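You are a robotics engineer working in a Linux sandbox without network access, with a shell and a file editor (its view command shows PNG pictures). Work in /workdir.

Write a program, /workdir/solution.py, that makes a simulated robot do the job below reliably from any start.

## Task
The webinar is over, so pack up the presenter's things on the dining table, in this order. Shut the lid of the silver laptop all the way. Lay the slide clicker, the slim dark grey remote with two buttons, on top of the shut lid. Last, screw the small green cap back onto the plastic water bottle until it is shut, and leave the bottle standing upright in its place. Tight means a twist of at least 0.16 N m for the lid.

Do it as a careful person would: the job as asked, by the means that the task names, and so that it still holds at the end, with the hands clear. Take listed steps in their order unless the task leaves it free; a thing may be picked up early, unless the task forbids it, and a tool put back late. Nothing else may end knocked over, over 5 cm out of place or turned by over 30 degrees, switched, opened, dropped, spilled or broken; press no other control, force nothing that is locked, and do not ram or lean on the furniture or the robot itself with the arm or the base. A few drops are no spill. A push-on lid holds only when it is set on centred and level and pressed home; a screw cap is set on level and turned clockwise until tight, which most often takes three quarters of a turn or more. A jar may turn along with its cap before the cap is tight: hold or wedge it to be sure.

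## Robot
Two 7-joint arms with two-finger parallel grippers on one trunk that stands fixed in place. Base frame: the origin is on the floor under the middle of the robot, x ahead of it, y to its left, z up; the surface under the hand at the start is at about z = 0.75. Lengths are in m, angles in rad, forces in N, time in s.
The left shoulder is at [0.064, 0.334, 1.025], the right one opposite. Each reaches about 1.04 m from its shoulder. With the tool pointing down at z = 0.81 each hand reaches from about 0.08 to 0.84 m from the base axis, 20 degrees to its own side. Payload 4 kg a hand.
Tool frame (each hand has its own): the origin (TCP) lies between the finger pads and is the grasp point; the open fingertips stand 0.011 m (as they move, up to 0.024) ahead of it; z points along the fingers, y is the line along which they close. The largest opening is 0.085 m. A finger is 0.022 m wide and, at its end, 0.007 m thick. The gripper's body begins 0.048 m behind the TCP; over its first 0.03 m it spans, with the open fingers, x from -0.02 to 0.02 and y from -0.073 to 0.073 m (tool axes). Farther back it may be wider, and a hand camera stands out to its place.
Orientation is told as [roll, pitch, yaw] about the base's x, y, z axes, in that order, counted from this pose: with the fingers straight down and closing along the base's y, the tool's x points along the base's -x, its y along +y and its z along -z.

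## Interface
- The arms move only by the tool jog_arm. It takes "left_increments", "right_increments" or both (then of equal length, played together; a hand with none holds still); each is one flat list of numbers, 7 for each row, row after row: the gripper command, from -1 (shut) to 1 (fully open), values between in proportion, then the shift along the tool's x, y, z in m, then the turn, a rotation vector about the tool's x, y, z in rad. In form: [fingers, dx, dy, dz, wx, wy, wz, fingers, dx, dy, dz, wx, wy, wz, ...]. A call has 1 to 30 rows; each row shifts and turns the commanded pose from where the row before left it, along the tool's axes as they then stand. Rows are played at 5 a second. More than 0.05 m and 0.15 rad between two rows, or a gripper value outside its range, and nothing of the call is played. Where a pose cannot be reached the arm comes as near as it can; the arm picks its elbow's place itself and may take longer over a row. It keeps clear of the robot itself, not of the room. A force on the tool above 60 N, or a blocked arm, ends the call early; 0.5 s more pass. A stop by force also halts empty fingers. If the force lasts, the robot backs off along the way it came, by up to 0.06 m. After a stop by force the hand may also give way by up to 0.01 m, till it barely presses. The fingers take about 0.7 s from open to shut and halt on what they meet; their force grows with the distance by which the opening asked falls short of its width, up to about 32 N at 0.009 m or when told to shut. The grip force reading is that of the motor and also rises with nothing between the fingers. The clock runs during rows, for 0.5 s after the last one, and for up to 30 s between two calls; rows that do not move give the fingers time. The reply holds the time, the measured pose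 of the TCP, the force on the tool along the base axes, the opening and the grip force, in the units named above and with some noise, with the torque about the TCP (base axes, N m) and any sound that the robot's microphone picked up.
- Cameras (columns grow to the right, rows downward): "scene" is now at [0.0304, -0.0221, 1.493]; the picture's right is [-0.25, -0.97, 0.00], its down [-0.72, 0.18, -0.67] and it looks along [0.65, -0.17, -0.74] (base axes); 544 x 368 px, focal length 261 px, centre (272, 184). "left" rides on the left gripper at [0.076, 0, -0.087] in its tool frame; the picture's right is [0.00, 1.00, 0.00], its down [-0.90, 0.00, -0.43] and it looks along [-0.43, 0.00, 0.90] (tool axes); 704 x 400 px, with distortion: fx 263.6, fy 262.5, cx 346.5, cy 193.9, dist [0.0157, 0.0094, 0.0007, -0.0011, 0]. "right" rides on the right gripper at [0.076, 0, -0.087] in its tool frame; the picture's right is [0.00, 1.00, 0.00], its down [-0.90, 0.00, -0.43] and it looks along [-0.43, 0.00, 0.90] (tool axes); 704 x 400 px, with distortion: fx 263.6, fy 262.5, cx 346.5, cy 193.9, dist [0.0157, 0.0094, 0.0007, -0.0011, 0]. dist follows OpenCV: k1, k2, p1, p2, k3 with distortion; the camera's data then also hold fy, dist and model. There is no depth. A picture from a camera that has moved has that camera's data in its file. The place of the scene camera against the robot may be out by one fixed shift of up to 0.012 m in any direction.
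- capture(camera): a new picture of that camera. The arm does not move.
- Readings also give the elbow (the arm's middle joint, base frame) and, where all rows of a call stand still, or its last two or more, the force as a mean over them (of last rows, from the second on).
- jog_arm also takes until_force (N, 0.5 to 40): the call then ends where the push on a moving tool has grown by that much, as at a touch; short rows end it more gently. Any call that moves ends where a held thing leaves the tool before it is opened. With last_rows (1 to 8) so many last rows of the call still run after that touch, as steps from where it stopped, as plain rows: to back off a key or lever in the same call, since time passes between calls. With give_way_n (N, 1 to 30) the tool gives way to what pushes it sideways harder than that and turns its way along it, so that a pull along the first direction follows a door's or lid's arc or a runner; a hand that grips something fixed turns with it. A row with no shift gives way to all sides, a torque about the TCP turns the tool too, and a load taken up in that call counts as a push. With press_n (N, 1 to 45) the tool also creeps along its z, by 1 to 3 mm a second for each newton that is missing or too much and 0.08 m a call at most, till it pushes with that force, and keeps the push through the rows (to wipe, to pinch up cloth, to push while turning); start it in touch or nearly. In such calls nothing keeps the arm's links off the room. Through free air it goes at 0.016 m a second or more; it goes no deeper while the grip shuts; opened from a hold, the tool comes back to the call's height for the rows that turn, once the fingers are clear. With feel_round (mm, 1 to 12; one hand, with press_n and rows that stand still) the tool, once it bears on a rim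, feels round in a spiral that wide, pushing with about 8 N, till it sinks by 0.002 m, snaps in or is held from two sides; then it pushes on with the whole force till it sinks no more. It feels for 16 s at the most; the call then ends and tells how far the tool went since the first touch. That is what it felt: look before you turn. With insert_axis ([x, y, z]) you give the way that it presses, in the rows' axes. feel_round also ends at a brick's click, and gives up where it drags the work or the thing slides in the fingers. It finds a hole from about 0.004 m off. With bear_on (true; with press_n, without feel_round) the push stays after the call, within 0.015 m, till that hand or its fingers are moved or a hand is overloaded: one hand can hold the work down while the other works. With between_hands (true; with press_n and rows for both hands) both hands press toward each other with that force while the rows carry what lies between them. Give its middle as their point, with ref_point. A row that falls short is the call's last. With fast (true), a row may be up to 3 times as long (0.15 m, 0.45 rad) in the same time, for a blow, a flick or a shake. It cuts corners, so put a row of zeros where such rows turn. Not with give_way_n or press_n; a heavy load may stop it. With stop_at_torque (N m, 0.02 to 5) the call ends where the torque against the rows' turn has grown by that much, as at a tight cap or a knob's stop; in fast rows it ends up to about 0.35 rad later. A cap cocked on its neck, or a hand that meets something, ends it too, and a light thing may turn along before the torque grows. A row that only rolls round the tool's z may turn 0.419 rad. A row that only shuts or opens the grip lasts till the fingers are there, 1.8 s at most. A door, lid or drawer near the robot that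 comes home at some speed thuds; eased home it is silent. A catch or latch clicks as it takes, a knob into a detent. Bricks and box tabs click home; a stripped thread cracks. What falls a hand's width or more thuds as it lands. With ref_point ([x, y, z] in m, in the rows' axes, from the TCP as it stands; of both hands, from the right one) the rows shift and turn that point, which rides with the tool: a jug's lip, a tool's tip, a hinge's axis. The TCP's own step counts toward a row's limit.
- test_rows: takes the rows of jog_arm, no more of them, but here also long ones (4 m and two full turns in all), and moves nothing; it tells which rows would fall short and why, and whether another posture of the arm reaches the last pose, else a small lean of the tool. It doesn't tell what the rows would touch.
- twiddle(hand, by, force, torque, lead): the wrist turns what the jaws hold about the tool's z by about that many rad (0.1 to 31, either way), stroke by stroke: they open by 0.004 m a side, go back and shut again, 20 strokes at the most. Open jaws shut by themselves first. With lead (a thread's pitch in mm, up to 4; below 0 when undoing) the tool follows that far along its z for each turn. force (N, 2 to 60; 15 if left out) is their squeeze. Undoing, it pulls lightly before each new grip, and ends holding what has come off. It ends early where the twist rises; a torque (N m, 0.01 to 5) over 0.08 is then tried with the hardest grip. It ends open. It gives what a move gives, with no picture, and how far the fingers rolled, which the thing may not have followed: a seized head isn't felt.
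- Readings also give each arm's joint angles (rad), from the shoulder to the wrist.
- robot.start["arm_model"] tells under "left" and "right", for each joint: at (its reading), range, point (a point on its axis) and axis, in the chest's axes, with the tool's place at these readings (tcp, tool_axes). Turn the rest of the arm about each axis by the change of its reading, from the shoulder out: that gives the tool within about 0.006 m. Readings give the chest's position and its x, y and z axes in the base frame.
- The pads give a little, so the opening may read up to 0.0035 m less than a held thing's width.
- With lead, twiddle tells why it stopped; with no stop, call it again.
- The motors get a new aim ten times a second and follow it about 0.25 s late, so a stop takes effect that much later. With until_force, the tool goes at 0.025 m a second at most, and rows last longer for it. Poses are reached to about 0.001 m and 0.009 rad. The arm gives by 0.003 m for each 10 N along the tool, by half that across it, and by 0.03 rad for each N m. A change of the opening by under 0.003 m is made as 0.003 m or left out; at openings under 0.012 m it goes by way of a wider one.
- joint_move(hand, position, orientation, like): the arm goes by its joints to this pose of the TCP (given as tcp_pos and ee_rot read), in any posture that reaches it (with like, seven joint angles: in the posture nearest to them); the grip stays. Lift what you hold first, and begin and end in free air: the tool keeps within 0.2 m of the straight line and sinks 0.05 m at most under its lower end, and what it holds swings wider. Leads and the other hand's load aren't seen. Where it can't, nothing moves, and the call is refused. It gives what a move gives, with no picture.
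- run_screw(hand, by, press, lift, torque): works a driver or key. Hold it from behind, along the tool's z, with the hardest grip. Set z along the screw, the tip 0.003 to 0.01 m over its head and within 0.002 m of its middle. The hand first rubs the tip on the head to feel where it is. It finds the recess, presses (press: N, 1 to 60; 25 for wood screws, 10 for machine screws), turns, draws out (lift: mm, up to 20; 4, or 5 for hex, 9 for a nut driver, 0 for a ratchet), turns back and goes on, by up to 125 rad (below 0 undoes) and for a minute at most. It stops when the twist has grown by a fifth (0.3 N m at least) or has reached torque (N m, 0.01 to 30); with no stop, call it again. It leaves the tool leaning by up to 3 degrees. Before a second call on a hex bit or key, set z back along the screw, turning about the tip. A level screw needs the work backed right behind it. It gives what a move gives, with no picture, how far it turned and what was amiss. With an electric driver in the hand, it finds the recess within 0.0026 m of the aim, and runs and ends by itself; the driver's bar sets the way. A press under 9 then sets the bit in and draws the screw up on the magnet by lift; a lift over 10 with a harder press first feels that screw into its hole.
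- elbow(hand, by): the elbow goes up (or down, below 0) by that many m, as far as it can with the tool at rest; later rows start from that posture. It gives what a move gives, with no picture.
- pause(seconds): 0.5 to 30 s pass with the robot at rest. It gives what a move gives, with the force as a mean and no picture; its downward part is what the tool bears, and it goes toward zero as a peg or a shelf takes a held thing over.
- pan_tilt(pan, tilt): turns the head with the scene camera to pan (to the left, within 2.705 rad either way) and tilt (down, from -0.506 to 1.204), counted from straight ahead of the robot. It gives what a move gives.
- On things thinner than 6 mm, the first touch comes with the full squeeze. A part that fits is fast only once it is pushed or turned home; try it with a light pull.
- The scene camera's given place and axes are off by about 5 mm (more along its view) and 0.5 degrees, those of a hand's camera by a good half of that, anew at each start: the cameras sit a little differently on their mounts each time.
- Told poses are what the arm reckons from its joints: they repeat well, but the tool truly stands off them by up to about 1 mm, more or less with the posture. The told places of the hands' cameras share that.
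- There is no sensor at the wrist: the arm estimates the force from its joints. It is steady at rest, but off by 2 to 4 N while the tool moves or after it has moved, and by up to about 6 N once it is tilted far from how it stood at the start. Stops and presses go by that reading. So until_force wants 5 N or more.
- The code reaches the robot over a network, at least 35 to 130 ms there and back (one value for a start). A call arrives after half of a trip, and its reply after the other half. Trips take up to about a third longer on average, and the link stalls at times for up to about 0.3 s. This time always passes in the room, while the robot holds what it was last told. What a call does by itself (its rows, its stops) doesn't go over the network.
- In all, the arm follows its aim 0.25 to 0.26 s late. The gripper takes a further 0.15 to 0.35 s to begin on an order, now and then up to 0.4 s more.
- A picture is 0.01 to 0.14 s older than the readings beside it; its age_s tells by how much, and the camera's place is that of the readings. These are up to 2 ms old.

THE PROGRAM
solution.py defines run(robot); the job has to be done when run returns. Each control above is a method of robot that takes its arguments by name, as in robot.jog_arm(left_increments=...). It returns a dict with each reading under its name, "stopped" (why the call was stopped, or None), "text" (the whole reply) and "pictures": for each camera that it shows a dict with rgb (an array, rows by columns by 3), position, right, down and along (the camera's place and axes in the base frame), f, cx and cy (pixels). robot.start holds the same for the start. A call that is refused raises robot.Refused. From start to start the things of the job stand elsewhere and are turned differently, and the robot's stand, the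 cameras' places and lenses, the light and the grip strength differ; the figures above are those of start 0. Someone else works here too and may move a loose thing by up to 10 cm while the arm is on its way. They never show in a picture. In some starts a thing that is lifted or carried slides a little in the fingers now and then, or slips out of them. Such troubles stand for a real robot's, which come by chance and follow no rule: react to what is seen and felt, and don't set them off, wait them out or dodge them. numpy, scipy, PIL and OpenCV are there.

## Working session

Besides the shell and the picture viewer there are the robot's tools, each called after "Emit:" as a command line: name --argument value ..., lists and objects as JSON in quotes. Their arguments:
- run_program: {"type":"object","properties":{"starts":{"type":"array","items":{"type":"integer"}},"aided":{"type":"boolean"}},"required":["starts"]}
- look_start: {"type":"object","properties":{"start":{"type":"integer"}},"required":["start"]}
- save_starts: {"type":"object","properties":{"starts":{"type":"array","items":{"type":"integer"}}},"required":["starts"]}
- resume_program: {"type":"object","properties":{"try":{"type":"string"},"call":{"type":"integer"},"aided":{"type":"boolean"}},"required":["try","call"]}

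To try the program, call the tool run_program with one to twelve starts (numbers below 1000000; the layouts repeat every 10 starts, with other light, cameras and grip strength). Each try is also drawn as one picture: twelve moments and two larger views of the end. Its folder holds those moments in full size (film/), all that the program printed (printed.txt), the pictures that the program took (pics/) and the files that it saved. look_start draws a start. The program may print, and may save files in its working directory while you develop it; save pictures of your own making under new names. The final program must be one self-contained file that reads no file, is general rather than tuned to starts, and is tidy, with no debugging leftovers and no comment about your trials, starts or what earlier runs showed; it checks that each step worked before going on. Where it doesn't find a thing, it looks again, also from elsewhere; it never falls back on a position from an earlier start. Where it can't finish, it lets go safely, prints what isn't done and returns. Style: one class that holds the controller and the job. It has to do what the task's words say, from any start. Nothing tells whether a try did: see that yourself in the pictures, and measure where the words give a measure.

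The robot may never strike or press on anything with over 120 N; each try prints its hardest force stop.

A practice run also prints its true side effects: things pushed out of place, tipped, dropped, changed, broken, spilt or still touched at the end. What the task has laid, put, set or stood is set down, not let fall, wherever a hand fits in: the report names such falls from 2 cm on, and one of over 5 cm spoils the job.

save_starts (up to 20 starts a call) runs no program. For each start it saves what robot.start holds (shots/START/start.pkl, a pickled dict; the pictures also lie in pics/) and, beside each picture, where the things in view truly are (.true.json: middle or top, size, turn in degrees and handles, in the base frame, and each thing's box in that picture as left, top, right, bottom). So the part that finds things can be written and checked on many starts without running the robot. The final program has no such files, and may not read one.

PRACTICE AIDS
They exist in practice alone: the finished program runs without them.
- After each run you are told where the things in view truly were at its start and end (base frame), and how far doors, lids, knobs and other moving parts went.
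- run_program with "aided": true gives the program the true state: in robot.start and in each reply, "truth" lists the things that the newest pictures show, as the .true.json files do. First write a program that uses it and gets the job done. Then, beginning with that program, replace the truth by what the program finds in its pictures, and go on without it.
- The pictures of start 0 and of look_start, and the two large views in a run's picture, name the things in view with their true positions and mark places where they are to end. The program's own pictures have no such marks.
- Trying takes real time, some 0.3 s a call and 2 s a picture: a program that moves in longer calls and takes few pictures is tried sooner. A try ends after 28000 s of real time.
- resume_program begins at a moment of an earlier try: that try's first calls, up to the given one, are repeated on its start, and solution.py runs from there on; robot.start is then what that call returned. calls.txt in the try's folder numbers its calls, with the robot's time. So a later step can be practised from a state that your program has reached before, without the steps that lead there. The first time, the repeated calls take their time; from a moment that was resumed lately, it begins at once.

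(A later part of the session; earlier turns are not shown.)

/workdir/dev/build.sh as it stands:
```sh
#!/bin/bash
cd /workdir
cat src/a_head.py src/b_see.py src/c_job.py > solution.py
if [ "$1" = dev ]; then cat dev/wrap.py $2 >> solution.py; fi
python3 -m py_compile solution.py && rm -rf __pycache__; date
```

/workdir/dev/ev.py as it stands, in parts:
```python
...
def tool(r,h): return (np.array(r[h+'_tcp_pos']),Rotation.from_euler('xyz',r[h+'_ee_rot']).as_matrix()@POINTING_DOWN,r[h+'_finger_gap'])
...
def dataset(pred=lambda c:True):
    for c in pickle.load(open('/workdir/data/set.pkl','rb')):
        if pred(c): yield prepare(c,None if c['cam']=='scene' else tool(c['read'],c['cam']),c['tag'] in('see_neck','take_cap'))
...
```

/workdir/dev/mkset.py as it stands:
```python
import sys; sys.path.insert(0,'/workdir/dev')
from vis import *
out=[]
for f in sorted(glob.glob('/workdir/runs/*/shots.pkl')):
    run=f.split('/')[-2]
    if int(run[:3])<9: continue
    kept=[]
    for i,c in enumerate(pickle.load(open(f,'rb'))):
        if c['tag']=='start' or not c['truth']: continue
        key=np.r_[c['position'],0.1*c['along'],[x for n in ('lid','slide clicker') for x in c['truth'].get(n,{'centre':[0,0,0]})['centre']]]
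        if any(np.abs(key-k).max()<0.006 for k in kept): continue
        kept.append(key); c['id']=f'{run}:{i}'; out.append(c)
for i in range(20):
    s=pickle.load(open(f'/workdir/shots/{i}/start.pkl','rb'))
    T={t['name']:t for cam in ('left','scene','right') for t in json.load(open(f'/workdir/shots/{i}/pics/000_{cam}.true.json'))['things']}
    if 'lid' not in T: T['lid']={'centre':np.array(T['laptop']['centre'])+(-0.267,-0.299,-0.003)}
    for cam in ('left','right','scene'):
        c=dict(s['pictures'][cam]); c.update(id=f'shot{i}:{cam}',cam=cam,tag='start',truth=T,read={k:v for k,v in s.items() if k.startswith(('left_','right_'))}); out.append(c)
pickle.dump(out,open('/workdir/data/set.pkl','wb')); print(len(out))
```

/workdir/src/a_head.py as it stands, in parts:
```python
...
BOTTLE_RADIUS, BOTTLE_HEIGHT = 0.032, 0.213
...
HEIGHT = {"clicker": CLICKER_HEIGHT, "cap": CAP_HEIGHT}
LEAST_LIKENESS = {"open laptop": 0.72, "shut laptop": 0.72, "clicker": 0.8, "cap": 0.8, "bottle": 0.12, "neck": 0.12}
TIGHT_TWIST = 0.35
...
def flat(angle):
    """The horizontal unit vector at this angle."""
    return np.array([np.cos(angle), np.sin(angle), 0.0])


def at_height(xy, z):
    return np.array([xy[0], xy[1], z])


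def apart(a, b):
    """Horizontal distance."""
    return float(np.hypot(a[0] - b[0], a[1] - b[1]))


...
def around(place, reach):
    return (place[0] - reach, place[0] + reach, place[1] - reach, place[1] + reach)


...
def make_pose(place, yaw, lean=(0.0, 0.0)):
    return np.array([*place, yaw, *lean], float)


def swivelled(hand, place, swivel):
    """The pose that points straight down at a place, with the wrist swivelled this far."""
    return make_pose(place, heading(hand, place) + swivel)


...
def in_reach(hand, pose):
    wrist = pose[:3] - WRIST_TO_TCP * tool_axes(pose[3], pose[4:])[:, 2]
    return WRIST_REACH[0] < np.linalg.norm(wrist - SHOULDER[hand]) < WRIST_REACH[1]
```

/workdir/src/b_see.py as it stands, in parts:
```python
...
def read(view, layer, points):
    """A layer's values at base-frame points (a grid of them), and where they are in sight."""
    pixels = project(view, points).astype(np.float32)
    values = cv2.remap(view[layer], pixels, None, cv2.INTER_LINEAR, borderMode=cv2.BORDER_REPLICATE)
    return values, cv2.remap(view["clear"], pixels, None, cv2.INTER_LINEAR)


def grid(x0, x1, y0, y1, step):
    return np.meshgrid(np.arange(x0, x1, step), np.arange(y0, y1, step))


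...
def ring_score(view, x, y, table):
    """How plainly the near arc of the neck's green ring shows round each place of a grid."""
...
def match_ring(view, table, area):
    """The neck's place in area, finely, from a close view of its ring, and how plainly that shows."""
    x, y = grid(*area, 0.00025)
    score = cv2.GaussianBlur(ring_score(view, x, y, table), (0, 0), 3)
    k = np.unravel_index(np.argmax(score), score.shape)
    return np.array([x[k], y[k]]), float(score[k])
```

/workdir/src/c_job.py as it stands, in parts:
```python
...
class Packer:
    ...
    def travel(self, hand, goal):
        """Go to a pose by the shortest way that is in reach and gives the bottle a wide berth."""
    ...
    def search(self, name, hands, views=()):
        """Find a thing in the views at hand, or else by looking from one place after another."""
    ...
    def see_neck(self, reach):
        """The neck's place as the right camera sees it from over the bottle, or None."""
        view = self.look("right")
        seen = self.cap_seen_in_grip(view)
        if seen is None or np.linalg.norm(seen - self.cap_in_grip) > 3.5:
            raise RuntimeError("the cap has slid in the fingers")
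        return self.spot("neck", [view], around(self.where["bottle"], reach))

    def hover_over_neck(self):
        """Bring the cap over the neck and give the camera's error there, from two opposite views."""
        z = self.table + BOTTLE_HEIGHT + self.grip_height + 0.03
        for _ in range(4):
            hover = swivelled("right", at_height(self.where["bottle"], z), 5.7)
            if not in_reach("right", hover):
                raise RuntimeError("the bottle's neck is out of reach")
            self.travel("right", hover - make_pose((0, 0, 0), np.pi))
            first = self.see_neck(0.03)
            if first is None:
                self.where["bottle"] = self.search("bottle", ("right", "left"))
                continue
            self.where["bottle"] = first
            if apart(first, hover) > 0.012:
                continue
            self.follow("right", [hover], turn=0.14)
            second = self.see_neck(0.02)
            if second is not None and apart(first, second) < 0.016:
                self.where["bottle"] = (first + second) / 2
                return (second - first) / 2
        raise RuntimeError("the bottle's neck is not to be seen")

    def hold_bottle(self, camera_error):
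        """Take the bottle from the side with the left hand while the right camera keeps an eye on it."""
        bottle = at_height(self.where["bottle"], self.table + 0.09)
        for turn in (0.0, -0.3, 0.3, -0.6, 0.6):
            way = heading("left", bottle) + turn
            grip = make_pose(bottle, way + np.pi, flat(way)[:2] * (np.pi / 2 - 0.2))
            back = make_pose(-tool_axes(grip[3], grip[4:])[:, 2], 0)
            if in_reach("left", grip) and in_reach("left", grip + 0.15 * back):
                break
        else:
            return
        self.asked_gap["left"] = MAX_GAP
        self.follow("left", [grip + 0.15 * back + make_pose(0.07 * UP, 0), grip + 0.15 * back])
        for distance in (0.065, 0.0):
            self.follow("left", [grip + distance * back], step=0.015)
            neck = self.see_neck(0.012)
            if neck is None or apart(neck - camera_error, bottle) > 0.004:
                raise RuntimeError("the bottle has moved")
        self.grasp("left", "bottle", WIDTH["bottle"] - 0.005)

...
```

View /workdir/v/a.png

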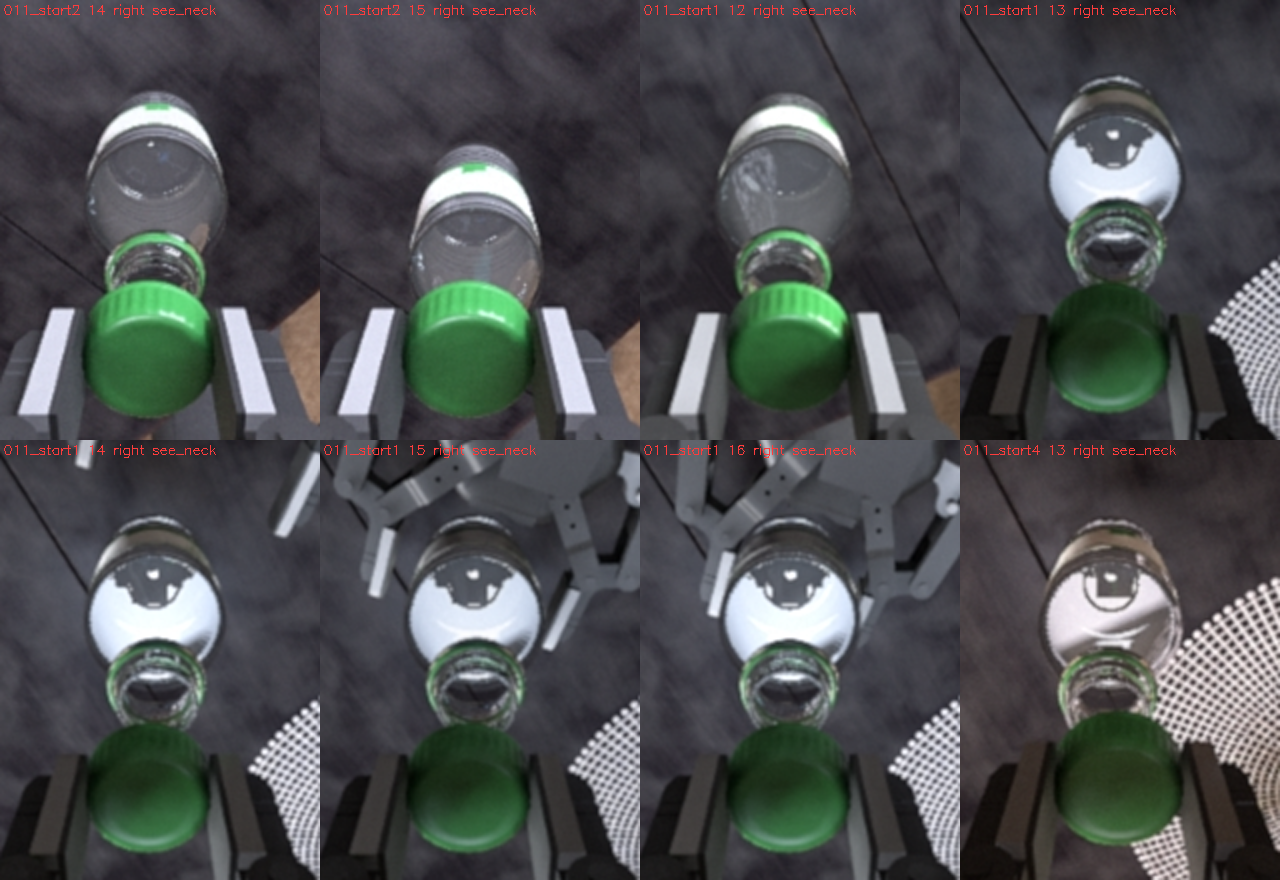

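```bash
cd /workdir && python3 dev/mkset.py && cat > dev/t9.py <<'E'
import sys; sys.path.insert(0,'/workdir/dev')
from ev import *
for v in dataset(lambda c:c['tag']=='see_neck'):
    b=np.array(v['truth']['water bottle']['centre']); p,ax,g=tool(v['read'],'right')
    o=[]
    x,y=grid(*around(b,0.07),0.001); near=np.hypot(x-b[0],y-b[1])<0.008
    for floor in (0,0.03,0.06):
        w=dict(v); w['green']=np.maximum(v['green']-floor,0)
        sc=ring_score(w,x,y,0.75); k=np.unravel_index(np.argmax(sc*near),sc.shape)
        o.append(f"{sc[k]:.2f} ({(x[k]-b[0])*1e3:3.0f},{(y[k]-b[1])*1e3:3.0f}) false {(sc*~near).max():.2f}")
    print(v['id'],np.round(ax.T@(b-p)*1000)[:2],' | '.join(o))
E
python3 dev/t9.py
```

```text
175
009_start0:14 [-3. -0.] 0.34 (  0,  0) false 0.08 | 0.39 (  0,  0) false 0.07 | 0.40 (  0, -1) false 0.05
009_start0:15 [3. 0.] 0.33 (  1, -2) false 0.06 | 0.37 (  2, -2) false 0.07 | 0.36 (  1, -1) false 0.04
010_start3:16 [0. 1.] 0.36 (  2, -1) false 0.11 | 0.40 (  2, -1) false 0.10 | 0.47 (  2, -1) false 0.09
010_start3:17 [-1. -1.] 0.27 ( -1,  1) false 0.06 | 0.33 ( -2,  1) false 0.05 | 0.38 ( -2,  1) false 0.04
011_start1:12 [-5. -2.] 0.24 ( -3,  1) false 0.15 | 0.28 ( -3,  1) false 0.08 | 0.27 ( -3,  2) false 0.04
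011_start1:13 [5. 3.] 0.39 (  3, -4) false 0.20 | 0.40 (  3, -4) false 0.23 | 0.38 (  2, -4) false 0.17
011_start2:14 [-7.  2.] 0.21 (  0,  0) false 0.21 | 0.24 (  0,  0) false 0.17 | 0.26 (  0,  0) false 0.09
011_start2:15 [-40.   2.] 0.00 (-70,-70) false 0.20 | 0.00 (-70,-70) false 0.16 | 0.00 (-70,-70) false 0.10
011_start2:16 [-52.   0.] 0.00 (-70,-70) false 0.17 | 0.00 (-70,-70) false 0.15 | 0.00 (-70,-70) false 0.09
011_start2:17 [52. -1.] 0.44 ( -1, -2) false 0.05 | 0.49 ( -1, -2) false 0.05 | 0.45 ( -1, -2) false 0.05
011_start2:23 [-62.   1.] 0.00 (-70,-70) false 0.15 | 0.00 (-70,-70) false 0.14 | 0.00 (-70,-70) false 0.09
011_start2:24 [62. -2.] 0.46 ( -2, -1) false 0.06 | 0.48 ( -2, -1) false 0.05 | 0.45 ( -2, -1) false 0.05
011_start2:36 [-67.  -2.] 0.00 (-70,-70) false 0.14 | 0.00 (-70,-70) false 0.14 | 0.00 (-70,-70) false 0.11
011_start2:37 [68.  2.] 0.48 ( -2, -1) false 0.05 | 0.49 ( -2, -1) false 0.05 | 0.46 ( -2, -1) false 0.05
011_start4:12 [2. 2.] 0.40 (  0, -2) false 0.19 | 0.46 (  0, -2) false 0.16 | 0.48 (  0, -2) false 0.11
011_start4:13 [-2. -3.] 0.37 (  0,  1) false 0.09 | 0.37 (  0,  1) false 0.04 | 0.34 (  0,  1) false 0.04
```

```bash
cd /workdir && python3 - <<'E'
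s=open('src/b_see.py').read()
s=s.replace('''    score = cv2.GaussianBlur(ring_score(view, x, y, table), (0, 0), 3)''','''    plainly_green = {**view, "green": np.maximum(view["green"] - 0.06, 0)}
    score = cv2.GaussianBlur(ring_score(plainly_green, x, y, table), (0, 0), 3)''')
open('src/b_see.py','w').write(s)
s=open('src/a_head.py').read()
s=s.replace('"neck": 0.12','"neck": 0.17')
open('src/a_head.py','w').write(s)
s=open('src/c_job.py').read()
a=s.index('    def hover_over_neck('); b=s.index('    def hold_bottle(')
s=s[:a]+'''    def hover_pose(self, swivel):
        """Over the neck, but a little back, so that the cap does not hide it from the camera."""
        z = self.table + BOTTLE_HEIGHT + self.grip_height + 0.028
        pose = swivelled("right", at_height(self.where["bottle"], z), swivel)
        return pose + make_pose(0.01 * flat(pose[3]), 0)

    def hover_over_neck(self):
        """Bring the cap over the neck and give the camera's error there, from two opposite views."""
        for _ in range(3):
            necks = []
            for swivel in (5.7 - np.pi, 5.7):
                hover = self.hover_pose(swivel)
                if not in_reach("right", hover):
                    raise RuntimeError("the bottle's neck is out of reach")
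                self.travel("right", hover)
                neck = self.see_neck(0.025)
                if neck is None:
                    break
                necks.append(neck)
            if len(necks) == 2 and apart(*necks) < 0.016:
                self.where["bottle"] = (necks[0] + necks[1]) / 2
                return (necks[1] - necks[0]) / 2
            self.where["bottle"] = self.search("bottle", ("right", "left"))
        raise RuntimeError("the bottle's neck is not to be seen")

'''+s[b:]
open('src/c_job.py','w').write(s)
E
dev/build.sh dev
```

```text
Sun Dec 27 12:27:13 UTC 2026
```

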